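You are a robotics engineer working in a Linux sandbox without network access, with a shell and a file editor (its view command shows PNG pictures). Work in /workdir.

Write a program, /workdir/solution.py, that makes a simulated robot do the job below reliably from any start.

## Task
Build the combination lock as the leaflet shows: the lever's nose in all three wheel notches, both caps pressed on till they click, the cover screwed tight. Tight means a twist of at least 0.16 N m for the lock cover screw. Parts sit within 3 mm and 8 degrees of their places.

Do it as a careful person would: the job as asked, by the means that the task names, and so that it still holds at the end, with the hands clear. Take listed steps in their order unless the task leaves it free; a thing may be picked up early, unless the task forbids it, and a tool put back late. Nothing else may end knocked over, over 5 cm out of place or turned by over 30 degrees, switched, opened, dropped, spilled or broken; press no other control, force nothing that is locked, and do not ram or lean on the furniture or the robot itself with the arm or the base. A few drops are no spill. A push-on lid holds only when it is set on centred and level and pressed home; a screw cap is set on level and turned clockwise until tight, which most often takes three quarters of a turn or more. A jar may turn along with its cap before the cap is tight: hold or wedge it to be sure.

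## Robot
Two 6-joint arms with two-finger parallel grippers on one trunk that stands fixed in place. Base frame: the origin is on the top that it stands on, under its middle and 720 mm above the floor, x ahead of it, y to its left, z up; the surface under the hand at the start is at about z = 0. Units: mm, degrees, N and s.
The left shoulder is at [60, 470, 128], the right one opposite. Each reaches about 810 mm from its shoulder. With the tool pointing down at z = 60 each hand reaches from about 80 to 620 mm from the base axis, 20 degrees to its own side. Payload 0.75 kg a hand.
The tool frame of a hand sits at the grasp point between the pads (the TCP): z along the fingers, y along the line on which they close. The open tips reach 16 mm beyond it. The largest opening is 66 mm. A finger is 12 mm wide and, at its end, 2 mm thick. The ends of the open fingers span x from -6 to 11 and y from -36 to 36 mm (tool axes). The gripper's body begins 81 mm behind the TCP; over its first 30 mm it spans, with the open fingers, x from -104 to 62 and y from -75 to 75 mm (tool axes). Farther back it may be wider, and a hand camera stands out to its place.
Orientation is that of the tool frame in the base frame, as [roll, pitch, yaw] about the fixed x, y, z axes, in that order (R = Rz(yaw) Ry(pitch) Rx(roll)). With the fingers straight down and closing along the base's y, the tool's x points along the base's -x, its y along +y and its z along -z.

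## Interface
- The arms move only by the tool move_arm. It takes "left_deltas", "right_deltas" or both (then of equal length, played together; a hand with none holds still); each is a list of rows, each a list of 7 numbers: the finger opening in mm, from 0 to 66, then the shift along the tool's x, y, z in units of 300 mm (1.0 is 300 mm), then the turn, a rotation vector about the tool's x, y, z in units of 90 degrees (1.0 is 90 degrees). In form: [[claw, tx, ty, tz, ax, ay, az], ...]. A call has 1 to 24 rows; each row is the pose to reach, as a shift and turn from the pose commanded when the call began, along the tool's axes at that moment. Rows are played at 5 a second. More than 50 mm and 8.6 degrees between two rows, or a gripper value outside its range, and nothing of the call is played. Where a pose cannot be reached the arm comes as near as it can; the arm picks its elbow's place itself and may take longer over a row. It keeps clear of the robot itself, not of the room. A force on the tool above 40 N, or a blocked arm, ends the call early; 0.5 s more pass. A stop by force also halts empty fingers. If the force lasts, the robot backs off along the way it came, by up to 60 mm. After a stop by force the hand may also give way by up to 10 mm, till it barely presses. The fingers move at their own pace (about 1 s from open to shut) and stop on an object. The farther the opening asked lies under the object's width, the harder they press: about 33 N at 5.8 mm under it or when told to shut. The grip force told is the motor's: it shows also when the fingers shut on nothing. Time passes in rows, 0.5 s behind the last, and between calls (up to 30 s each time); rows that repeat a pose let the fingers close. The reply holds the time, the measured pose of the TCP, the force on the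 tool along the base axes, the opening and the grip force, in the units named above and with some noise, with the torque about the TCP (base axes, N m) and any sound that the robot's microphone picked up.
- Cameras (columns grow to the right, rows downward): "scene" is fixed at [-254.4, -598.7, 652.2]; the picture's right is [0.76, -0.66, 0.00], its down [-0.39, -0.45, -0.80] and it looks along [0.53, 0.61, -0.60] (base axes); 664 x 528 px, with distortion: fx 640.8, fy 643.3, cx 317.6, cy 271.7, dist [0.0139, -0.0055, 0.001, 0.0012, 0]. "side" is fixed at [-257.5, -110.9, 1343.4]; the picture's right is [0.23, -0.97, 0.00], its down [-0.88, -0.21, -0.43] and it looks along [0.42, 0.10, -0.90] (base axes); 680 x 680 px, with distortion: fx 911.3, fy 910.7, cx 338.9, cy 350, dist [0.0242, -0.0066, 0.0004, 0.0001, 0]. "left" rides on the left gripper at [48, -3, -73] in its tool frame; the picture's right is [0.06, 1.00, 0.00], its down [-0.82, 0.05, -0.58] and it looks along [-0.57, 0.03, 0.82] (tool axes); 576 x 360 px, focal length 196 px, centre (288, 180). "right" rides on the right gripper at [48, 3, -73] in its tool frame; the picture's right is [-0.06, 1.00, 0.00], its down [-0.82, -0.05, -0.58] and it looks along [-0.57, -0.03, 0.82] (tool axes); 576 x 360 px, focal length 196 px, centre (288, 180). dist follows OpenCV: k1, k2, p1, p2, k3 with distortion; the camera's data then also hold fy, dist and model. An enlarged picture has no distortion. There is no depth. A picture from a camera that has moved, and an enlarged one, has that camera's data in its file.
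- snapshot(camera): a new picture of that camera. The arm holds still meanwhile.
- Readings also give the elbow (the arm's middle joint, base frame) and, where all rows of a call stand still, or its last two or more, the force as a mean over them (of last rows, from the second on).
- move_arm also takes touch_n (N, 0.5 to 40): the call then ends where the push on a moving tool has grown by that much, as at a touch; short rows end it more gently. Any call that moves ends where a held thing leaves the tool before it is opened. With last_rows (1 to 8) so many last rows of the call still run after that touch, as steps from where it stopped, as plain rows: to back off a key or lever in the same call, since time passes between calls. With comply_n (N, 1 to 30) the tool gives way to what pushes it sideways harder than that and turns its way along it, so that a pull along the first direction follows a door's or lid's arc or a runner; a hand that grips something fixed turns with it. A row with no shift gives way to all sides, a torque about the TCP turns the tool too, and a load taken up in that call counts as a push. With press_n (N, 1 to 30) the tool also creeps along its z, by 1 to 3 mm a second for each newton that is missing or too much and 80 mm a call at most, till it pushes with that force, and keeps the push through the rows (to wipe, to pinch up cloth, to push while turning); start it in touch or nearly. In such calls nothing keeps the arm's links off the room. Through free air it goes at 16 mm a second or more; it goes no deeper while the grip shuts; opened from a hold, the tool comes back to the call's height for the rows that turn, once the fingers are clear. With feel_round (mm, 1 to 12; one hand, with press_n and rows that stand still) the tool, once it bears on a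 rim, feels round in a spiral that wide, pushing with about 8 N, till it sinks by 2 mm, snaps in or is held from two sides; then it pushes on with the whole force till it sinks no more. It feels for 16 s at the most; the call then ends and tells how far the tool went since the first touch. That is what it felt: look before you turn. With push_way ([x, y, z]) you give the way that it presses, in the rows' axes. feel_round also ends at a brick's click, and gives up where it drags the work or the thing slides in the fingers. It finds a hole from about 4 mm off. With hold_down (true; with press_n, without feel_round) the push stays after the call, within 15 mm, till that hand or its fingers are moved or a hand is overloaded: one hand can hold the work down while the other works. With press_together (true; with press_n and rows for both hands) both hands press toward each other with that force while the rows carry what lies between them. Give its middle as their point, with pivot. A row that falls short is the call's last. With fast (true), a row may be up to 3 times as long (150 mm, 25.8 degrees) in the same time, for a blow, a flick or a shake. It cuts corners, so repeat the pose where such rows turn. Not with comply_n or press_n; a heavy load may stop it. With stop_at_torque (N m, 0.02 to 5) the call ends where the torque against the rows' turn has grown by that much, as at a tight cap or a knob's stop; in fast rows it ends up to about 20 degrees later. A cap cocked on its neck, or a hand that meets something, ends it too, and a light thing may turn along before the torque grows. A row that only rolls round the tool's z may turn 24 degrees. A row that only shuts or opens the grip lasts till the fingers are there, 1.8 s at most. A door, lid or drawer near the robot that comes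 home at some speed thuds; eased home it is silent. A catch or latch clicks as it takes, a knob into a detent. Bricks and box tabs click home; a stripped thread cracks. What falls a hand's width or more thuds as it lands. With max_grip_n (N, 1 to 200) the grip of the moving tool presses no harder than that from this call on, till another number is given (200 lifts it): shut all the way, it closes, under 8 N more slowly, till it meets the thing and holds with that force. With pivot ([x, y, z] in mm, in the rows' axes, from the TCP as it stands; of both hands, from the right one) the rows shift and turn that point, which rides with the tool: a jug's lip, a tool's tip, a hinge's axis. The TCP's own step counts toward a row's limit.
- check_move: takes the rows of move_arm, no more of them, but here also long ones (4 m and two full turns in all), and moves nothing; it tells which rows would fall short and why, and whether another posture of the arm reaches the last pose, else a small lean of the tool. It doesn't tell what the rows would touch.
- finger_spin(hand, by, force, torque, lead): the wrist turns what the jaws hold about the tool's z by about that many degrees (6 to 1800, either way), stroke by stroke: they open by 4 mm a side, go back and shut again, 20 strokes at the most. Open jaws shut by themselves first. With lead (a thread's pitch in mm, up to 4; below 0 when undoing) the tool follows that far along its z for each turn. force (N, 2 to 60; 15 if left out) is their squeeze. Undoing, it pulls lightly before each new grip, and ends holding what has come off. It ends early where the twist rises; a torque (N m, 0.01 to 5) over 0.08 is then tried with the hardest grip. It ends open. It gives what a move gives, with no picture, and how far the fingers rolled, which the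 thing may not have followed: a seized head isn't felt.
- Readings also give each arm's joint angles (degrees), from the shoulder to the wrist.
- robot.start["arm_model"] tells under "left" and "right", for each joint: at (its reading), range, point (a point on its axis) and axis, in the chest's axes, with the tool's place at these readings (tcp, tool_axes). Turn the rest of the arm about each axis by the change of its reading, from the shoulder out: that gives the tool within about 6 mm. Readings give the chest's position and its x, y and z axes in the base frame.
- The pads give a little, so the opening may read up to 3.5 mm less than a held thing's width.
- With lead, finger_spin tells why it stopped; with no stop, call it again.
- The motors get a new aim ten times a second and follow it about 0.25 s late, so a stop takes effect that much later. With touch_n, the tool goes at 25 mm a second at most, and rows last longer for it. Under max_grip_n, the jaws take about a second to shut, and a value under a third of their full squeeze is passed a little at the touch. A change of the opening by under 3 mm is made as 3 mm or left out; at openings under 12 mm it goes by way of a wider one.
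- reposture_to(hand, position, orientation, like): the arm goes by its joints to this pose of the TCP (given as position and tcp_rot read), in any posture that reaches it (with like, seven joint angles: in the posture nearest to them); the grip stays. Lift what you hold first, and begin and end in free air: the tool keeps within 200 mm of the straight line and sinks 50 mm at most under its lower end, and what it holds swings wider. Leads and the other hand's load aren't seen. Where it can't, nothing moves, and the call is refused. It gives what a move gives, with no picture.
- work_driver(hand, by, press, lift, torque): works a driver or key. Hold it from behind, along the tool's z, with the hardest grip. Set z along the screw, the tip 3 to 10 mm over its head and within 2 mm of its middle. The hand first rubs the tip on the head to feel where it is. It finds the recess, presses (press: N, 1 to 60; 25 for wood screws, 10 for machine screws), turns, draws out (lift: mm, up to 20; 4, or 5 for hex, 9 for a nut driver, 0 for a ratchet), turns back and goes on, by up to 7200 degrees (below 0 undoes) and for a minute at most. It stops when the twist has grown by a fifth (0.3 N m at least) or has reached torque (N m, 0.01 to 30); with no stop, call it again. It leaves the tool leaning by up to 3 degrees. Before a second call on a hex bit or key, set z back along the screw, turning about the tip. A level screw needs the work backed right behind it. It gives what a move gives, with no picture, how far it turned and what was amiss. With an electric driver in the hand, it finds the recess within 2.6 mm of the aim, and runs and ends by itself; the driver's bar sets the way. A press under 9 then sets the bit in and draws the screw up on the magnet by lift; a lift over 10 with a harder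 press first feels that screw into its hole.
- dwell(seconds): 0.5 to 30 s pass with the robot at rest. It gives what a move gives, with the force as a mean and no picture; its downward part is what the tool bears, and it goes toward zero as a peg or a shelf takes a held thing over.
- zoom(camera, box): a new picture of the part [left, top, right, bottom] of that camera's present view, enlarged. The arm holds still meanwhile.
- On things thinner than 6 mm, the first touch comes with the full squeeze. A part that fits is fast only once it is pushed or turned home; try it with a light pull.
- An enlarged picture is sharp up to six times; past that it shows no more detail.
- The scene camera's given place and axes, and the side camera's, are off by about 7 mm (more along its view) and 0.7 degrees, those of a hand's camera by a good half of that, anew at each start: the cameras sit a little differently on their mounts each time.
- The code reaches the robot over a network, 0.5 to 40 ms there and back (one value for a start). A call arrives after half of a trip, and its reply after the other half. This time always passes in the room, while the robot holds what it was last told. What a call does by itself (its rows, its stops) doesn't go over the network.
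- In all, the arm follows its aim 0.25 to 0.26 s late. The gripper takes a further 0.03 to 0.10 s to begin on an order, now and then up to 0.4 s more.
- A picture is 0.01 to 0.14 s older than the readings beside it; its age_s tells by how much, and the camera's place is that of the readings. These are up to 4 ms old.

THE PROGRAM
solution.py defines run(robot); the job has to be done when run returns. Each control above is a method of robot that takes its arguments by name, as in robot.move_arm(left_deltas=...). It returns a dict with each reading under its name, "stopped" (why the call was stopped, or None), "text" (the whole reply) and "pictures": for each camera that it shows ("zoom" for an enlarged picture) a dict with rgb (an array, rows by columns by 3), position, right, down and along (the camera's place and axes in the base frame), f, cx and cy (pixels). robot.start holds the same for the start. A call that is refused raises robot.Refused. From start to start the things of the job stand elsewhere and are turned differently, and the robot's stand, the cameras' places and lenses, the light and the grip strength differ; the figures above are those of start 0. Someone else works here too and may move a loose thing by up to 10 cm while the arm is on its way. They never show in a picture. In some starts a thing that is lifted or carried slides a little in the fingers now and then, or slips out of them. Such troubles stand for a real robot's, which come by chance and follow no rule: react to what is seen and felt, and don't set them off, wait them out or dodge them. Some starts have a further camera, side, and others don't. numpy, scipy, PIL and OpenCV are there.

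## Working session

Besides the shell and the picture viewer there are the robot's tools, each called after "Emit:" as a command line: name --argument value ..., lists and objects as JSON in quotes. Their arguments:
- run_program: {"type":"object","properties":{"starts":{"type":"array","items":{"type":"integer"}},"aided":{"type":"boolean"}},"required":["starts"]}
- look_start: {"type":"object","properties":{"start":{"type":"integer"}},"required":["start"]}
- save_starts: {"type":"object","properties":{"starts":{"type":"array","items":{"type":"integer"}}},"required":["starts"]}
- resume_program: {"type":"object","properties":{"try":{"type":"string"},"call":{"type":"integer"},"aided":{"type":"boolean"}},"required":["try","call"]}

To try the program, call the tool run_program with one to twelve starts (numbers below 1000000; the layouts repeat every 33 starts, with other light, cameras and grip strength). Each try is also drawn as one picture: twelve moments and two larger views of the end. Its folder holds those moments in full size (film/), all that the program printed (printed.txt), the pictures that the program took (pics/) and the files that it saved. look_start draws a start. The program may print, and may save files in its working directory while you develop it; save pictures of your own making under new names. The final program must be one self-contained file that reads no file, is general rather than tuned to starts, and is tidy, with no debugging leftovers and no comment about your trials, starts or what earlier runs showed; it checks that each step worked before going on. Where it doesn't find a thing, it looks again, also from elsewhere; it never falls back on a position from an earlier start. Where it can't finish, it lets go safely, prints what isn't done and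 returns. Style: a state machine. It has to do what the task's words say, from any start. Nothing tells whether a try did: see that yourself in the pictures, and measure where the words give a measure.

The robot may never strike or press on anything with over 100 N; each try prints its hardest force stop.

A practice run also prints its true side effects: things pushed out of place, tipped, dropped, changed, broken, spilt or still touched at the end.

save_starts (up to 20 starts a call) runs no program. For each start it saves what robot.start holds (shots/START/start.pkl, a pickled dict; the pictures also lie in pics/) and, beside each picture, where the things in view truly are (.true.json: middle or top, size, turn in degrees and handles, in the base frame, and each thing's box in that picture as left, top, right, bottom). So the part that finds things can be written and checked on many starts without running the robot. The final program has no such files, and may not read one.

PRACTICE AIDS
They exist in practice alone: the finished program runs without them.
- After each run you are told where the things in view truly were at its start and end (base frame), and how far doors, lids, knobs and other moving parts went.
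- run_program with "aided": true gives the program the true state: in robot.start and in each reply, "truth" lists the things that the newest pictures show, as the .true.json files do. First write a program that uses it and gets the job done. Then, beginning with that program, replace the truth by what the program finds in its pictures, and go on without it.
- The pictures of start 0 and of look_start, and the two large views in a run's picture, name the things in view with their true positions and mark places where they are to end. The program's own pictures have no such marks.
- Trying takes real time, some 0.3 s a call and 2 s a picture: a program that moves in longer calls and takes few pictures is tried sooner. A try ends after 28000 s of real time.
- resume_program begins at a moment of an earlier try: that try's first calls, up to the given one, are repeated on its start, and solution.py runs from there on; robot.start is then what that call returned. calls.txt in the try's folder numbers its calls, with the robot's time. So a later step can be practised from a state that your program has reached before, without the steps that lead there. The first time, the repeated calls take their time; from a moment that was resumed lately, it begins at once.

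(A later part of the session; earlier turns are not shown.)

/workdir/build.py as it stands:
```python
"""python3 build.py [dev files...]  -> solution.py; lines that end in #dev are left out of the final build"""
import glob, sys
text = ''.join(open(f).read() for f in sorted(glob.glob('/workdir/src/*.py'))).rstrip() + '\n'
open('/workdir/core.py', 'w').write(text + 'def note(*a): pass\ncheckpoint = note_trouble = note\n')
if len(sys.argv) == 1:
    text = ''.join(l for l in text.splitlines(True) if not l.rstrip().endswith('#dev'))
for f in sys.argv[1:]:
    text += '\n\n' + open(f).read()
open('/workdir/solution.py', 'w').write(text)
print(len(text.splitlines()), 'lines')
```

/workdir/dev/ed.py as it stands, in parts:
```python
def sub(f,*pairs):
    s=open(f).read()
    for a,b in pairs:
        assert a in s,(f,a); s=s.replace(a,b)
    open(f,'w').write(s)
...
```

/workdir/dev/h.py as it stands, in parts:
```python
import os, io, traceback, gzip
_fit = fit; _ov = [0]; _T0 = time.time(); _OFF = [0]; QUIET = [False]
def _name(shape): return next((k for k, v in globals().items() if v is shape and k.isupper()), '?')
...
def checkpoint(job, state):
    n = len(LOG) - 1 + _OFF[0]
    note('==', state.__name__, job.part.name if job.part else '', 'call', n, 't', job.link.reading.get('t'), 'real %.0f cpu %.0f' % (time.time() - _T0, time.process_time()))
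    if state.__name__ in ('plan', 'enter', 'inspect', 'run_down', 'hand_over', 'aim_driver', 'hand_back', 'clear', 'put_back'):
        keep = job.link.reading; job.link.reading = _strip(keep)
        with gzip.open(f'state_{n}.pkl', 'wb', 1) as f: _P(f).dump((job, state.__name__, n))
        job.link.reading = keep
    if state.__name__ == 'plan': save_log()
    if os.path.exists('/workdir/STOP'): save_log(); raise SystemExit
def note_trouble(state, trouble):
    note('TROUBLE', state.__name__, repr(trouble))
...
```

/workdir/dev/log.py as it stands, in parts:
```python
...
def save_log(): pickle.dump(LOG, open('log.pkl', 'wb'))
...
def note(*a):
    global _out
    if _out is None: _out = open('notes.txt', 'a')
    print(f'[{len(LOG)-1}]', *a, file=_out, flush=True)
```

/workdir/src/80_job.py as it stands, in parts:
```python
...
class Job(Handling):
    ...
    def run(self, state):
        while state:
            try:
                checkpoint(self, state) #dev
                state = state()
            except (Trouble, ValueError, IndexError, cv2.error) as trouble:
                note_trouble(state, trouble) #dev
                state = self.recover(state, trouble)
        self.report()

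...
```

```bash
cd /workdir && python3 - <<'E'
from dev.ed import sub
sub('dev/h.py', ("    if os.path.exists('/workdir/STOP'): save_log(); raise SystemExit\n",
"""    if state.__name__ in ('survey', 'choose'): note('RSS', resource.getrusage(resource.RUSAGE_SELF).ru_maxrss // 1024)
    late = time.time() - _T0 > REAL_LIMIT and state.__name__ in ('choose', 'survey', 'plan')
    if os.path.exists('/workdir/STOP') or late or (len(job.troubles) >= TROUBLE_LIMIT and state.__name__ == 'survey'):
        note('WATCHDOG'); save_log(); return True
"""), ("import os, io, traceback, gzip\n", "import os, io, traceback, gzip, resource\nREAL_LIMIT, TROUBLE_LIMIT = 4300, 4\n"))
sub('src/80_job.py', ("                checkpoint(self, state) #dev\n", "                if checkpoint(self, state): break #dev\n"))
E
python3 build.py dev/log.py dev/h.py; tail -5 dev/off.py; (timeout 500 ./py -W ignore dev/plan.py 026_start16 008_start19 008_start3 > /tmp/plan0.txt 2>&1 &) ; timeout 500 ./py -W ignore dev/plan.py 008_start8 008_start22 008_start11 > /tmp/plan1.txt 2>&1; sleep 15; cat /tmp/plan0.txt /tmp/plan1.txt; ls /tmp/det_*
```

```text
2266 lines
    return d, arms, views
RUNS = [f'026_start{s}' for s in (2, 4, 5, 6, 10, 12, 14, 15, 16, 17, 18, 21)] + [f'008_start{s}' for s in STARTS if s != 16]
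def survey_of(run):
    L, arms, views, truth = calibrated(run)
    return arms, [v for v in views[:72] if v.kind == 'zoom'], truth
16 35s lock [280. 270.] levp l18r10l3 | scr2 r16l8 | scrr l15r10 lean0 lean0
19 39s lock [282.  76.] plur r12l3 | screw 1: !!carry no grip leads the screw 1 to its place | scr2 r12r9 | scrr r11 lean0 lean0
8 37s lock [224.  72.] sprg r13r3 | scr1 r15r8 | screw 2: !!carry no grip leads the screw 2 to its place | scrr r11 lean0 lean0
22 28s lock [279.  73.] scr1 r12r9 | scr2 l11 | scrr r13 lean0 lean0
11 18s lock [272.  74.] scr1 r14r9 | scr2 l9 | scrr r11 lean0 lean0
/tmp/det_008_start0.pkl
/tmp/det_008_start1.pkl
/tmp/det_008_start11.pkl
/tmp/det_008_start13.pkl
/tmp/det_008_start19.pkl
/tmp/det_008_start20.pkl
/tmp/det_008_start22.pkl
/tmp/det_008_start3.pkl
/tmp/det_008_start7.pkl
/tmp/det_008_start8.pkl
/tmp/det_008_start9.pkl
/tmp/det_026_start10.pkl
/tmp/det_026_start12.pkl
/tmp/det_026_start14.pkl
/tmp/det_026_start15.pkl
/tmp/det_026_start16.pkl
/tmp/det_026_start17.pkl
/tmp/det_026_start18.pkl
/tmp/det_026_start2.pkl
/tmp/det_026_start21.pkl
/tmp/det_026_start4.pkl
/tmp/det_026_start5.pkl
/tmp/det_026_start6.pkl
```

```bash
cd /workdir && cat src/70_bench.py
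```

```text
# ---------------------------------------------------------------- the survey of the bench

SURVEY_ROWS = {'left': (80, 230, 380, 540), 'right': (-40, -180, -310)}
SURVEY_COLUMNS = (90, 270, 450), (130, 340, 490)
SURVEY_BOX = np.array([0.25, 0, 0.75, 0.5])     # the part of the picture above the fingers
BENCH_LOW, BENCH_HIGH = (-0.11, -0.16, -0.75), (0.13, 0.16, 0.5)
HOLLOW_KINDS, PEGGED_KINDS = (post_cap, lever_cap, plunger), (wheel, spacer, disc)
LEANS = [rot(Z, way) @ rot(Y, lean) @ rot(Z, -way) for lean, step in ((18, 60), (36, 36)) for way in range(0, 360, step)]
PEG_SHOULDER, BACK_ROW, REACH, TALLEST, WALL = 18.0, 440, 600, 104.0, 1000.0


def survey_postures(arm, lap):
    """Joints from which a hand's camera sees the bench from many sides; each lap gives other ones."""
    rows = SURVEY_ROWS[arm.side]
    spots = [(x, y) for columns, order in zip(SURVEY_COLUMNS, (rows, rows[::-1]))
             for row, y in enumerate(order) for x in columns[::1 - 2 * (row % 2)]]
    for k, spot in enumerate(spots, 31 * lap):
        tools, way, slant = camera_poses(arm, spot, 320)
        joints = np.nan_to_num(arm.inverse(tools), nan=999)
        hand = apply(tools, hand_points(WIDE_OPEN)[::3])
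        safe = (np.all((joints > JOINT_LOW) & (joints < JOINT_HIGH), -1) & (arm.frames(joints)[0][:, Y, 3] < 490)
                & np.all((hand > (20, -600, 140)) & (hand < (560, 490, 600)), (1, 2))
                & (norm(tools[:, :2, 3], axis=1) > 175) & (norm(hand[..., :2], axis=-1).min(1) > 70))
        cost = (abs(joints[:, 5] - 130 * np.sin(0.9 * k)) / 30 + abs(wrap(way - 137.5 * k)) / 60
                + abs(slant - (24 if k % 3 else 10)) / 10)
        if safe.any():
            yield joints[np.argmin(np.where(safe, cost, np.inf))]


def parking(arm):
    return shift(380, -370 * arm.sign, 230) @ rot(Z, 25 * arm.sign) @ DOWN


def silhouette(view, things, grow):
    """The pixels that (shape, pose) pairs cover."""
    mask = np.zeros(view.size[::-1], np.uint8)
    for shape, pose in things:
        for solid in shape.solids:
            pixels, depth = view.project(apply(pose, solid))
            if depth.min() > 10:
                cv2.fillConvexPoly(mask, cv2.convexHull(np.rint(pixels).astype(np.int32)), 1)
    return cv2.dilate(mask, np.ones((2 * grow + 1, 2 * grow + 1)))


def open_pixels(view):
    return 1 - silhouette(view, [view.fingers], 3)


def mosaic(views, height):
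    """The median of all views laid onto the map at a height; NaN where under two see it."""
    layers = np.full((*MAP_SHAPE, 3, len(views)), 255, np.uint8)
    count = np.zeros(MAP_SHAPE, int)
    for k, view in enumerate(views):
        laid = view.from_above(np.dstack([view.rgb, 255 * open_pixels(view)]), MAP_CORNER, CELL, MAP_SHAPE, height)
        seen = laid[..., 3] == 255
        layers[seen, :, k] = laid[seen, :3]
        count += seen
    layers.sort(kind='stable')
    middle = [np.take_along_axis(layers, index[..., None, None], 3)[..., 0] for index in ((count - 1) // 2, count // 2)]
    return np.where(count[..., None] >= 2, np.mean(middle, 0, np.float32), np.nan)


def tint(rgb, white):
    red, green, blue = np.moveaxis(np.log((rgb + 4) / (white + 4), dtype=np.float32), -1, 0)
    return np.stack([red - green, blue - green, green], -1)


def like_bench(tints):
    return np.all((tints > BENCH_LOW) & (tints < BENCH_HIGH), -1)


def bar(reach, turn):
    ends = np.rint(reach * (1 + np.outer((-1, 1), rot(Z, turn)[:2, X]))).astype(int).tolist()
    return cv2.line(np.zeros((2 * reach + 1, 2 * reach + 1), np.uint8), *ends, 1)


@lru_cache(maxsize=48)
def edge_maps(view, level):
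    """The strength of edges in a picture, 0 to 255, for eight directions of their normal."""
    right, down = (cv2.Sobel(log_picture(view, level), -1, *order, scale=0.25) for order in ((1, 0), (0, 1)))
    turns = rot(Z, 22.5 * np.arange(8))[:, :2, X].tolist()
    return np.array([255 * edge_strength(cos * right + sin * down, cos * down - sin * right)
                     for cos, sin in turns], np.uint8)


def best_views(views, point, others, count):
    """The nearest views that show a point."""
    def shows(view):
        return view.inside(view.project(point)[0], 6) and not any(
            shape.hides(apply(inv(pose), [point]), apply(inv(pose), view.eye), 0)[0]
            for shape, pose in [*others, view.fingers])
    return sorted(filter(shows, views), key=lambda view: norm(view.eye - point) / view.focal)[:count]


def search(shape, attitudes, spot, floors, views, others):
    """For each attitude of a shape, the pose near a spot in which its edges match the views best."""
    span, trials = shape.grain * np.arange(-6, 7), []
    for levels, attitude in product(np.split(floors, np.flatnonzero(np.diff((floors + 1) // 22)) + 1), attitudes):
        offsets, pose = np.transpose(grid(span, span, levels - levels.mean())), shift(*spot, levels.mean()) @ attitude
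        middle, total, count = apply(pose, shape.middle), np.zeros(len(offsets)), 0
        for view in views:
            _, pixels, normals, scale = seen_edges(shape, pose, view, others)
            if len(pixels) > 6:
                level = int(np.clip(np.log2(shape.grain * scale.mean()), 0, 4))
                maps, few = edge_maps(view, level), slice(None, None, len(pixels) // 80 + 1)
                moved = pixels[few, None] + view.project(middle + offsets)[0] - view.project(middle)[0]
                column, row = np.clip(np.rint(moved / 2 ** level), 0, np.array(maps.shape[:0:-1]) - 1).astype(int).T
                total += maps[np.rint(heading(normals[few]) / 22.5).astype(int) % 8, row, column].sum(1) / 255
                count += len(moved)
        trials.append(Fit(shift(*offsets[total.argmax()]) @ pose, total.max() / (count + 20), count))
    trials.sort(key=lambda trial: -trial.score)
    starts = []
    for trial in trials:
        if trial.score > max(0.8 * trials[0].score, 0.2) and len(starts) < 4 and all(
                norm(pose_step(inv(pose) @ trial.pose) / [8, 8, 8, 20, 20, 20]) > 1 for pose in starts):
            starts.append(trial.pose)
    return starts


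def merit(part, found, views, others, white):
    """The score of a fit, lessened if what it covers has another hue than the part."""
    shape = part.shape
    if not found.score or shape.radius > 60:
        return found.score
    points = apply(found.pose, shape.middle + 0.75 * (shape.skin - shape.middle))
    colours = [sample(view.rgb, view.project(points)[0])
               for view in best_views(views, apply(found.pose, shape.middle), others, 7) or views]
    hue = np.median(tint(np.vstack(colours).astype(np.float32), white), 0)[:2]
    note('    hue', part.name, hue, round(found.score, 2)) if len(views) < 4 else None #dev
    return found.score * np.exp(-(max(norm(hue - part.colour[:2]) - 0.2, 0) / 0.12) ** 2)


def lettering(pose, views):
    """How much of the cover's yellow lettering shows where it should be."""
    points = apply(pose, np.transpose(grid(range(28, 50), range(8, 16), [62])))
    colours = [sample(log_picture(view, 0), view.project(points)[0]) for view in views
               if view.inside(view.project(points)[0]).all()]
    return np.median([np.std(colour[:, 0] - colour[:, 1]) for colour in colours] or [0])


def hollowness(shape, pose, views, others):
    """Above zero if a part's bore shows where it should be, below zero if it shows at the other end."""
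    around = np.c_[rot(Z, np.arange(0, 360, 30))[:, :2, X], np.zeros(12)]
    votes = [0.0]
    for view, (height, sign) in product(views, ((-0.6, 1), (2 * shape.middle[Z] + 0.6, -1))):
        centre = apply(pose, (0, 0, height))
        facing = -sign * pose[:3, Z] @ unit(view.eye - centre)
        if facing > 0.3 and best_views([view], centre, others, 1):
            bore, rim = (np.median(sample(log_picture(view, 0), view.project(
                apply(pose, share * shape.breadth * around + (0, 0, height)))[0]).max(-1)) for share in (0.12, 0.39))
            votes.append(sign * facing * (rim - bore - 0.35))
    return sum(votes)


def find_notch(pose, view, others):
    """A wheel's pose, turned to where its notch shows best."""
    def clarity(turned):
        _, pixels, normals, scale = seen_edges(NOTCH, turned, view, others)
        return find_edges(view, pixels, normals, np.hypot(0.6 * scale, 0.8))[1].mean() if len(pixels) > 12 else 0

    turned = max(pose @ rot(Z, np.arange(0, 360, 3)), key=clarity)
    return turned if clarity(turned) > 1.25 * clarity(pose) > 0 else pose


def examine(kind, spot, floor, views, others, leans=()):
    """The best pose of a thing near a spot, on a floor given as a height map.

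    Where the floor is uneven the thing may lean; `leans` are the turns from which that is tried.
    """
    shape = kind.shape
    under, around = (np.unique(floor[map_cells(spot + np.transpose(grid(span, span)))]) - 0.3
                     for span in ((-8, 8), shape.radius * np.linspace(-1, 1, 7)))
    if kind in PEGGED_KINDS and under.max() > 0:
        under = np.union1d(under, PEG_SHOULDER - 0.3)
    middle = np.r_[spot, under.max() + apply(kind.rests[0], shape.middle)[Z] + 2]
    others = [(other, pose) for other, pose in others
              if norm(apply(pose, other.middle) - middle) < other.radius + shape.radius + 40]
    views = best_views(views, middle, others, 7)

    def refine(pose, reach, tilt=0.1, lift=0.7):
        found = fit(shape, pose, views, (reach, reach, lift, tilt, tilt, 8), reach, others=others)
        return found if found.seen > 60 else Fit(pose)

    def best(fits):
        return max(fits, key=lambda found: found.score, default=Fit(None))

    attitudes = kind.attitudes(min(15, 120 * shape.grain / shape.radius))
    found = best(refine(pose, 1.2 * shape.grain) for pose in search(shape, attitudes, spot, under, views, others))
    if len(views) < 2 or not (found.score or leans):
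        return Fit(None)
    if kind is cover and found.score:
        return refine(max((found.pose, found.pose @ rot(Z, 180)), key=lambda pose: lettering(pose, views)), 3)
    if len(around) > 1 and found.score < 0.65:
        attitudes = [kind.grounded(lean @ attitude) for lean in leans for attitude in attitudes]
        starts = search(shape, attitudes, spot, np.arange(around[0], under[-1] + 6, 4), views, others)
        leaning = best(refine(refine(pose, 3.5, 12, 4).pose, 2.0, 8, 3) for pose in [found.pose] * bool(found.score) + starts)
        if leaning.score > found.score + 0.05:
            return leaning
    if found.score and kind in HOLLOW_KINDS and abs(found.pose[Z, Z]) > 0.9 and hollowness(shape, found.pose, views, others) < 0:
        return refine(found.pose @ shape.flip, 1.0)
    return found


class Survey:
    """Pictures of the whole bench, and what can be found in them."""

    def __init__(self, views):
        self.views, self.examined, self.mosaics = views, {}, {}
        near = mosaic(views, 5)[map_cells(np.transpose(grid(range(30, 480, 6), range(-250, 450, 6))))]
        hues = tint(near, np.ones(3))[:, :2]
        self.white = np.median(near[norm(hues - np.nanmedian(hues, 0), axis=1) < 0.1], 0)

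    def tints(self, height):
        """The map's colours at a height; zero where they are not known."""
        if height not in self.mosaics:
            self.mosaics[height] = np.nan_to_num(tint(mosaic(self.views, height), self.white))
        return self.mosaics[height]

    def verdicts(self, view, known):
        """For each pixel, as three masks, whether it shows the bench top, a known thing or something else."""
        colour = tint(cv2.GaussianBlur(view.rgb, (0, 0), 1.5).astype(np.float32), self.white)
        bench = cv2.erode(like_bench(colour).astype(np.uint8), np.ones((3, 3)))
        thing = silhouette(view, known, 2)
        return np.dstack([bench & ~thing, thing, ~bench & ~thing]) & open_pixels(view)[..., None]

    def votes(self, masks, level):
        laid = [view.from_above(mask, MAP_CORNER, CELL, MAP_SHAPE, level) for view, mask in zip(self.views, masks)]
        return np.moveaxis(sum(laid), -1, 0)

    @cached_property
    def leaflet(self):
        """A height map of the leaflet, which leans back from its white lower margin."""
        white = np.clip(self.tints(5)[..., 2], 0, 0.8) * (norm(self.tints(5)[..., :2], axis=-1) < 0.2)
        x, y, turn = grid(range(BACK_ROW, 620, 4), range(-200, 500, 15), np.arange(-9, 10, 1.5))
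        poses, margin = shift(x, y) @ rot(Z, turn), np.transpose(grid([4], range(-210, 211, 14), [0]))
        on, before = (white[map_cells(apply(poses, margin - (back, 0, 0)))].mean(1) for back in (0, 9))
        return draw_solids([(LEAFLET, poses[np.argmax(2 * on - before)])])

    def obstacles(self, known):
        """A height map of what stands on the bench besides the known things: all that no view sees through.

        The bench's left edge is taken for a wall.
        """
        masks = [self.verdicts(view, known) for view in self.views]
        bench, thing, other = self.votes(masks, 0)
        labels = ndimage.label(reshaped((bench + thing > 0) & (other <= 2 * bench), cv2.MORPH_OPEN, 4, 4))[0]
        taken = (labels != np.bincount(labels[labels > 0]).argmax()) & (footprints(known, 6) == 0)
        solid = reshaped(taken, cv2.MORPH_OPEN, 32, 32)
        for view, mask in zip(self.views, masks):
            mask[..., 0] &= cv2.warpPerspective(1 - solid, view.homography(MAP_CORNER, CELL, 0), view.size)
        height = np.full(MAP_SHAPE, TALLEST, np.float32)
        for level in (90, 75, 62, 50, 35, 20):
            bench, _, other = self.votes(masks, level)
            height[(reshaped((bench >= 2) | (bench > other), cv2.MORPH_OPEN, 8, 8) > 0) & (height > level)] = level
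        height = np.where(self.leaflet > 0, self.leaflet, solid * cv2.dilate(solid * height, np.ones((9, 9))))
        (near, far), (left, _) = map_cells(np.array([[220, 420], [BACK_ROW, 420]]))
        height[:, left + int(np.median(np.c_[solid[near:far, left:], np.ones(far - near)].argmax(1))):] = WALL
        return height

    def blobs(self, part, heights, taken, known):
        """Spots where a patch of the part's colour and size has plain or known surroundings, and how clear each is."""
        half, reach, response = part.shape.breadth / 2 / CELL, int(1.2 * part.shape.radius / CELL) + 4, 0
        for height in heights:
            unlike = np.minimum(50 * norm((self.tints(height) - part.colour) * (3, 3, 1), axis=-1) + 10, 255)
            unlike = cv2.GaussianBlur(unlike.astype(np.float32), (0, 0), 0.3 * half)
            around = np.min([cv2.morphologyEx(unlike, cv2.MORPH_CLOSE, bar(reach, turn)) for turn in range(0, 180, 30)], 0)
            response = np.maximum(response, 1 - unlike / around)
        plain = (like_bench(self.tints(5)) & self.tints(5).any(-1) | known).astype(np.float32)
        inner, outer = (cv2.boxFilter(plain, -1, (size, size), normalize=False) for size in (2 * reach + 1, 2 * reach + 21))
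        response = response * ((outer - inner) / ((2 * reach + 21) ** 2 - (2 * reach + 1) ** 2)) ** 2
        peaks = np.argwhere((response == ndimage.maximum_filter(response, int(2 * half))) & (response > 0.04) & ~taken)
        for peak in sorted(map(tuple, peaks), key=lambda peak: -response[peak]):
            if not taken[peak]:
                labels = ndimage.label(response >= 0.5 * response[peak])[0]
                blob = labels == labels[peak]
                taken = taken | blob
                yield MAP_CORNER + CELL * np.argwhere(blob).mean(0), response[peak]

    def find(self, part, floors, others, barred=0, heights=(5, 15, 24)):
        """Look for a part on the bench or on `floors`; sets its pose, if one fits, and adds to its leads."""
        floor = draw_solids(floors)
        taken = reshaped(draw_solids([robot_body(), *others]) > floor, cv2.MORPH_DILATE, 7, 7) + barred > 0
        taken[:map_cells(np.zeros(2))[X]] = taken[map_cells(np.full(2, REACH))[X]:] = True
        known = (footprints(others + floors, 10) > 0) | (part.shape.radius > 50)
        best, leads = 0.22, []
        self.log = [] #dev
        for spot, clarity in islice(self.blobs(part, (60,) if part.kind is cover else heights, taken, known), 10):
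            key = part.kind, *np.rint(spot), len(floors)
            if key not in self.examined:
                self.examined[key] = examine(part.kind, spot, floor, self.views, others)
            found = self.examined[key]
            score = merit(part, found, self.views, others, self.white)
            self.log.append((spot, clarity, score, found.pose)) #dev
            leads.append((score + clarity, spot))
            if score > best and not taken[map_cells(apply(found.pose, part.shape.middle))]:
                best, part.pose = score, found.pose
            if best > (0.42 if part.kind is screw else 0.5):
                break
        part.leads += [spot for promise, spot in sorted(leads, key=lambda lead: -lead[0])[:4] if promise > 0.3]
        note('FOUND', part.name, [(*s.round().astype(int).tolist(), round(float(l), 2), round(float(c), 2)) for s, l, c, p in self.log], None if part.pose is None else pose_step(part.pose)) #dev


class Bench:
    """What is known of the things on the bench."""

    def __init__(self):
        self.lock, self.driver = Part('lock base', base, BRONZE), Part('screwdriver', driver, RED)
        self.board, self.tray = Part('board', board, WOOD), Part('tray', tray, WOOD)
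        self.parts, self.pegs = leaflet(), []
        self.obstacles = np.zeros(MAP_SHAPE, np.float32)
        self.white = None   # the colour of the bench top

    @property
    def floors(self):
        return placed([self.board, self.tray]) + self.pegs

    @property
    def assembly(self):
        return placed([self.lock, *(part for part in self.parts if part.fitted)])

    @property
    def loose(self):
        return [part for part in (self.driver, *self.parts) if not part.fitted]

    def others(self, but=None):
        return self.assembly + placed([part for part in self.loose if part is not but])

    def space(self, but=None, trim=0):
        """The room for moving one part; near it the generous outline of obstacles can be trimmed."""
        obstacles = self.obstacles
        if trim:
            trimmed = cv2.erode(obstacles, np.ones((int(2 * trim / CELL) | 1,) * 2))
            obstacles = np.where(footprints(placed([but]), 110), trimmed, obstacles)
        return Space(obstacles, self.floors + self.others(but))

    def place_lock(self, pose):
        self.lock.pose = pose
        for part in self.parts:
            if part.fitted:
                part.pose = pose @ part.seat

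    def confirm(self, thing, views, least=0.42):
        """Keep a thing's pose, corrected, only if the views show it there."""
        if thing.pose is not None:
            others = self.others(thing)
            views = best_views(views, thing.middle, [], 8)
            found = fit(thing.shape, thing.pose, views, (3, 3, 0.7, 0.1, 0.1, 2), 3, others=others)
            thing.pose = found.pose if merit(thing, found, views, others, self.white) > least else None

    def take_stock(self, survey):
        """Find all things, the broadest first and strays on top of others last, and map what else stands about."""
        searched_before, self.white = self.white is not None, survey.white
        self.confirm(self.lock, survey.views, 0.3)
        if self.lock.pose is None:
            survey.find(self.lock, [], [], survey.leaflet)
        if self.lock.pose is None:
            raise Trouble('the lock base is not to be seen')
        self.place_lock(self.lock.pose)
        for thing in self.board, self.tray, *self.loose:
            self.confirm(thing, survey.views)
            thing.leads = []
        for floor in self.board, self.tray:
            if floor.pose is None:
                survey.find(floor, [], self.assembly + self.floors, survey.leaflet)

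        def missing():
            return sorted((part for part in self.loose if part.pose is None), key=lambda part: -part.shape.breadth)

        for part in missing():
            if part.shape.breadth > 30:
                survey.find(part, self.floors, self.others(), survey.leaflet)
        self.obstacles = survey.obstacles(self.floors + self.others())
        for part in missing():
            if part.shape.breadth <= 30:
                survey.find(part, self.floors, self.others(), self.obstacles)
        for part in missing() if searched_before else ():
            twins = placed([twin for twin in self.loose if (twin.kind, twin.colour) == (part.kind, part.colour)])
            survey.find(part, self.floors + self.others(), self.others(), survey.leaflet + footprints(twins, 3), (28, 45, 90))
        self.pegs = self.pegs or [(PEG, shift(*part.middle[:2])) for part in self.loose
                                  if part.kind in PEGGED_KINDS and part.pose is not None]

    def identify(self, part, spot, views):
        """Tell from near views whether a part lies at a spot, and how."""
        for other in self.loose:
            if other.pose is not None and norm(other.middle[:2] - spot) < 12:
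                other.leads.insert(0, other.middle[:2])
                self.confirm(other, views, 1 if (other.kind, other.colour) == (part.kind, part.colour) else 0.42)
        others = self.others()
        found = examine(part.kind, spot, draw_solids(self.floors + others), views, others, LEANS)
        note('CLOSER', part.name, spot.round(), len(views), round(found.score, 2), found.pose is not None and pose_step(found.pose)) #dev
        if merit(part, found, views, others, self.white) > 0.42:
            part.pose = found.pose
            self.obstacles[footprints(placed([part]), part.shape.breadth / 5) > 0] = 0
        return part.pose is not None


def placed(things):
    return [(thing.shape, thing.pose) for thing in things if thing.pose is not None]
```

```bash
cd /workdir && cat src/50_parts.py
```

```text
# ---------------------------------------------------------------- the lock and its parts
# The lock's frame stands on the bench under the main post, its x axis towards the bolt's end.

PILLARS, THIN_PIN, BOLT_PIN, LEVER_PIN = ((76, -31), (-34, 32)), (36, 31), (72, 0), (46.5, 0)


def base_shape():
    shape = Shape(2.5).box((-73, 117), (-60, 60), (0, 22.6), 1.8).box((-43.6, 87), (-42.1, 42.1), (22, 28), 0.7)
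    shape.lathe((11, 29), (11, 34)).lathe((6, 34), (6, 74.8), (4.5, 76.3))
    shape.lathe((3, 29), (3, 54.3), (2, 55.3), at=THIN_PIN).lathe((3.5, 29), (3.5, 40.2), (2.5, 41.2), at=BOLT_PIN)
    for place in PILLARS:
        shape.lathe((6.9, 29), (6.9, 81.8), at=place).ring(3, 81.8, place)
    return shape.box((58, 84), (12.5, 17.5), (29, 34.8), 1).box((58, 84), (-17.5, -12.5), (29, 34.8), 1)


def notched(shape):
    return shape.lines((26.6, 4.5, 5), (19, 4.5, 5), (19, -4.5, 5), (26.6, -4.5, 5))


def cap_shape(radius, bore):
    return Shape(0.8).lathe((radius, 0), (radius, 10.6), (radius - 1.2, 12.3)).ring(radius, 7.6).ring(bore, 0)


def bolt_shape():
    shape = Shape(1.5).box((-15.5, 28.5), (-12, 12), (0, 17.5), 1).box((-36.3, -15), (-12, 12), (0, 4.5), 1)
    return shape.lathe((3.5, 4.5), (3.5, 35.3), (2.5, 36.3), at=(-25.5, 0)).ring(4.8, 17.5)


def lever_shape():
    shape = Shape(1.0).box((-8.9, 8.9), (-8.9, 8.9), (0, 23), 1).box((8, 26), (-3, 3), (0, 23), 1)
    return shape.ring(4.2, 23).ring(4.2, 0)


def cover_shape():
    shape = Shape(3.0).box((-69, 69), (-46, 46), (0, 62), 2).lathe((14.1, 62), (14.1, 78)).ring(3.5, 78)
    for x, y in PILLARS:
        shape.ring(3.4, 62, (x - 22, y))
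    return shape


def driver_shape():
    """The screwdriver, standing on its tip."""
    shape = Shape(2.0).lathe((0.8, 0), (2.3, 5), (2.3, 99.5), smooth=True).ring(2.3, 12.7).ring(2.3, 99.5)
    shape.lathe((8.5, 99.5), (12.7, 102.5), (13.7, 107.5), (12.6, 118.5), (12.9, 124.3), smooth=True).ring(12.9, 124.3)
    handle = (12.9, 124.3), (16, 142.5), (16.4, 162.5), (16.9, 185.2), (16.3, 192.5), (14.7, 198.7), (4, 202.2)
    return shape.lathe(*handle, smooth=True).ring(16.9, 185.2)


BASE, BOLT, LEVER, COVER, DRIVER = base_shape(), bolt_shape(), lever_shape(), cover_shape(), driver_shape()
WHEEL = notched(Shape(1.5).lathe((27, 0), (27, 5), gap=9.6).ring(14.2, 5).ring(6.45, 5))
NOTCH = notched(Shape(0.7))
NOTCH.solids = WHEEL.solids
TRAY = Shape(6.0).box((-113.6, 113.6), (-85, 85), (0, 9.6))
BOARD = Shape(5.0).box((-82, 82), (-90, 90), (0, 9.8)).box((45, 71), (-90, 0), (9.8, 16), 1)
BOARD.lathe((2.5, 9.8), (2.5, 18), at=(57.3, 60))
PEG = Shape(5.0).lathe((10, 0), (10, 18)).lathe((5, 18), (5, 25))
LEAFLET = Shape(200.0)
for slab in range(10):
    LEAFLET.box((16 * slab - 8, 300), (-232, 232), (0, 26 * (slab + 1)))
POST_CAP, LEVER_CAP = cap_shape(10.5, 6.5), cap_shape(8.0, 4.0)
SPACER = Shape(1.0).lathe((12.4, 0), (12.4, 4)).ring(7.0, 4)
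DISC = Shape(1.2).lathe((17.6, 0), (17.6, 5.5), (17, 6)).ring(6.6, 6)
SPRING = Shape(0.8).lathe((6.05, 0), (6.05, 16)).ring(3.6, 16).ring(3.6, 0)
PLUNGER = Shape(0.8).lathe((6.8, 0), (6.8, 18.7), (4, 21.8)).ring(6.8, 11.2).ring(3.5, 0)
SCREW = Shape(0.6).lathe((2, -12), (3, -10.5), (3, 0)).lathe((5.5, 0), (5.5, 3), (4.3, 4.1))


def grips(point, width, depths, turns=(0, 180), tilts=range(-180, 180, 5), across=(PAD_MIDDLE,), skews=(0,)):
    """Tool poses that pinch a part at `point`, the tips `depths` beyond it; with their widths and costs."""
    turn, tilt, skew, depth, x = grid(turns, tilts, skews, depths, across)
    poses = shift(*point) @ rot(Z, turn) @ rot(Y, tilt) @ DOWN @ rot(Z, skew) @ shift(-x, 0, depth - FINGER_TIP)
    costs = 0.25 * (max(depths) - depth) + 0.1 * abs(x - PAD_MIDDLE) + 2 * (skew != 0)
    return poses, np.full(len(poses), width), costs


def round_grips(shape, height, depths):
    """Grips across a small round part, and from end to end for moving it while it lies."""
    return [grips((0, 0, height), shape.breadth, depths, (0,)),
            grips(shape.middle, 2 * shape.middle[Z], (3,), (0,), (-90, 90), skews=(90,))]


class Kind:
    """A kind of part: its shape, the turns that leave it the same, how it can lie and be held."""

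    def __init__(self, shape, holds=(), rests=(0,), round_=True, reversible=False):
        self.shape, self.round = shape, round_
        if holds:
            self.grips, self.widths, self.costs = (np.concatenate(column) for column in zip(*holds))
        self.spins = rot(Z, np.arange(0.0, 360, 15 if round_ else 360))
        if reversible:
            self.spins = np.vstack([self.spins, shape.flip @ self.spins])
        self.rests = [self.grounded(turn if np.ndim(turn) else rot(Y, turn)) for turn in rests]

    def grounded(self, turn):
        """The pose with this turn whose middle is over the origin and that touches the plane z = 0."""
        centred = shift(*-apply(turn, self.shape.middle)) @ turn
        return shift(z=-apply(centred, self.shape.corners)[:, Z].min()) @ centred

    def attitudes(self, step):
        """Its rests, turned about the vertical in steps."""
        return [rot(Z, turn) @ rest for rest in self.rests
                for turn in np.arange(0, 360, 360 if self.round and abs(rest[Z, Z]) > 0.999 else step)]

    def leans(self, pose):
        """Whether it lies otherwise than it would on a level floor."""
        return angle_between((np.array(self.rests)[:, None] @ self.spins)[..., Z, :3], pose[Z, :3]).min() > 5


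RIM_TURNS = [turn for turn in range(0, 360, 10) if 25 < (turn + 90) % 180 < 155]
wheel = Kind(WHEEL, [grips((0, 0, 2.5), 54, (7.5, 4.5, 1.9), RIM_TURNS, (-20, -10, 0, 10, 20))], round_=False)
spacer = Kind(SPACER, [grips((0, 0, 2), 24.8, (7, 4, 1.5), (0,), (-20, -10, 0, 10, 20))], reversible=True)
disc = Kind(DISC, [grips((0, 0, 3), 35.2, (7.5, 4.5, 2.4), (0,), (-20, -10, 0, 10, 20))])
post_cap = Kind(POST_CAP, round_grips(POST_CAP, 6.5, (4.5, 2.5)), (0, 90, 180))
lever_cap = Kind(LEVER_CAP, round_grips(LEVER_CAP, 6.5, (4.5, 2.5)), (0, 90, 180))
spring = Kind(SPRING, round_grips(SPRING, 9, (6.5, 4, 2)), (0, 90), reversible=True)
plunger = Kind(PLUNGER, round_grips(PLUNGER, 11, (7, 4, 2)), (0, 90, 180))
screw = Kind(SCREW, [grips((0, 0, 1.5), 11, (3.5, 2.5), (0,), across=(2, PAD_MIDDLE, 5.5)),
                     grips((0, 0, 1), 11.5, (3,), (0,), (-76, 76), skews=(-25, 25)),
                     grips((0, 0, -4), 15.5, (2.4,), (0,), (-76, 76), skews=(-65, 65, 90)),
                     grips((0, 0, -6), 6, (1.5,), (0,), (-135, -125, 125, 135, 180))], (76, 180))
bolt = Kind(BOLT, [*(grips((x, 0, 12), 24, (4,)) for x in (0, 10, 16, 22)),
                   grips((-0.2, 0, 13), 57.5, (3,), (90, 270), range(-60, 61, 5))],
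            (0, rot(X, 90), rot(X, -90), 90, 199), round_=False)
lever = Kind(LEVER, [grips((0, 0, 13), 17.8, (7, 3)), grips((8.5, 0, 11.5), 35, (3,), (90, 270))],
             (0, rot(X, 90), -90), round_=False, reversible=True)
cover = Kind(COVER, [grips((0, 0, 70), 28.2, (6,), range(0, 360, 15), (-10, 0, 10))], round_=False)
driver = Kind(DRIVER, [grips((0, 0, 112), 27, (9, 6), (0,), (-116, -104, 104, 116))], (87,))
AXIAL_GRIP, HANDLE_WIDTH = shift(z=141) @ DOWN @ shift(x=-1), 32.0
base, tray, board = (Kind(shape, round_=False) for shape in (BASE, TRAY, BOARD))

# Colours as logarithms of red over green, blue over green and green, all relative to the bench top.
BRASS, STEEL, COPPER, BRONZE = (0.29, -0.8, 0.4), (0.08, -0.02, 1.0), (0.69, -0.57, -0.2), (0.24, -0.42, -0.25)
RED, BLUE, LIME, GREEN = (1.1, -0.15, -0.4), (-0.35, 0.54, 0.05), (-0.52, -0.54, 0.2), (-0.2, -0.26, -0.04)
BLACK, WOOD = (0.07, 0.02, -0.64), (0.34, -0.4, 0.2)


@dataclass(eq=False)
class Part:
    name: str
    kind: Kind
    colour: tuple
    seat: np.ndarray = None     # its place in the lock's frame
    mouth: float = 0.0          # the height at which it first meets what it goes onto
    drop: float = 0.0           # how far above the seat it may be let go
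    pose: np.ndarray = None
    leads: list = field(default_factory=list)   # spots where it may lie
    fitted: bool = False

    @property
    def shape(self):
        return self.kind.shape

    @property
    def middle(self):
        return apply(self.pose, self.shape.middle)

    @property
    def target(self):
        return shift(z=self.drop) @ self.seat

    @property
    def entry(self):
        return self.mouth - self.seat[Z, 3]


def leaflet():
    """The parts in the order in which they go in."""
    parts = []
    for level, (metal, colour) in enumerate((('brass', BRASS), ('steel', STEEL), ('copper', COPPER))):
        parts += [Part(f'{metal} wheel', wheel, colour, shift(z=34 + 9 * level), 76.3, 3),
                  Part(f'spacer {level + 1}', spacer, LIME, shift(z=39 + 9 * level), 76.3, 8)]
    return parts + [
        Part('drive disc', disc, BLACK, shift(z=61), 76.3, 3),
        Part('post cap', post_cap, RED, shift(z=68.5), 76.3),
        Part('bolt', bolt, STEEL, shift(*BOLT_PIN, 29), 41.2),
        Part('lever', lever, BRASS, shift(*LEVER_PIN, 33.5) @ rot(Z, 180), 65.5),
        Part('lever cap', lever_cap, BLUE, shift(*LEVER_PIN, 57.7), 65.5),
        Part('spring', spring, STEEL, shift(*THIN_PIN, 29), 55.3, 10),
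        Part('plunger', plunger, BRASS, shift(*THIN_PIN, 45), 55.3),
        Part('cover', cover, GREEN, shift(22, 0, 23), 82),
        *[Part(f'screw {k + 1}', screw, STEEL, shift(*place, 85), 97, 6) for k, place in enumerate(PILLARS)]]
```

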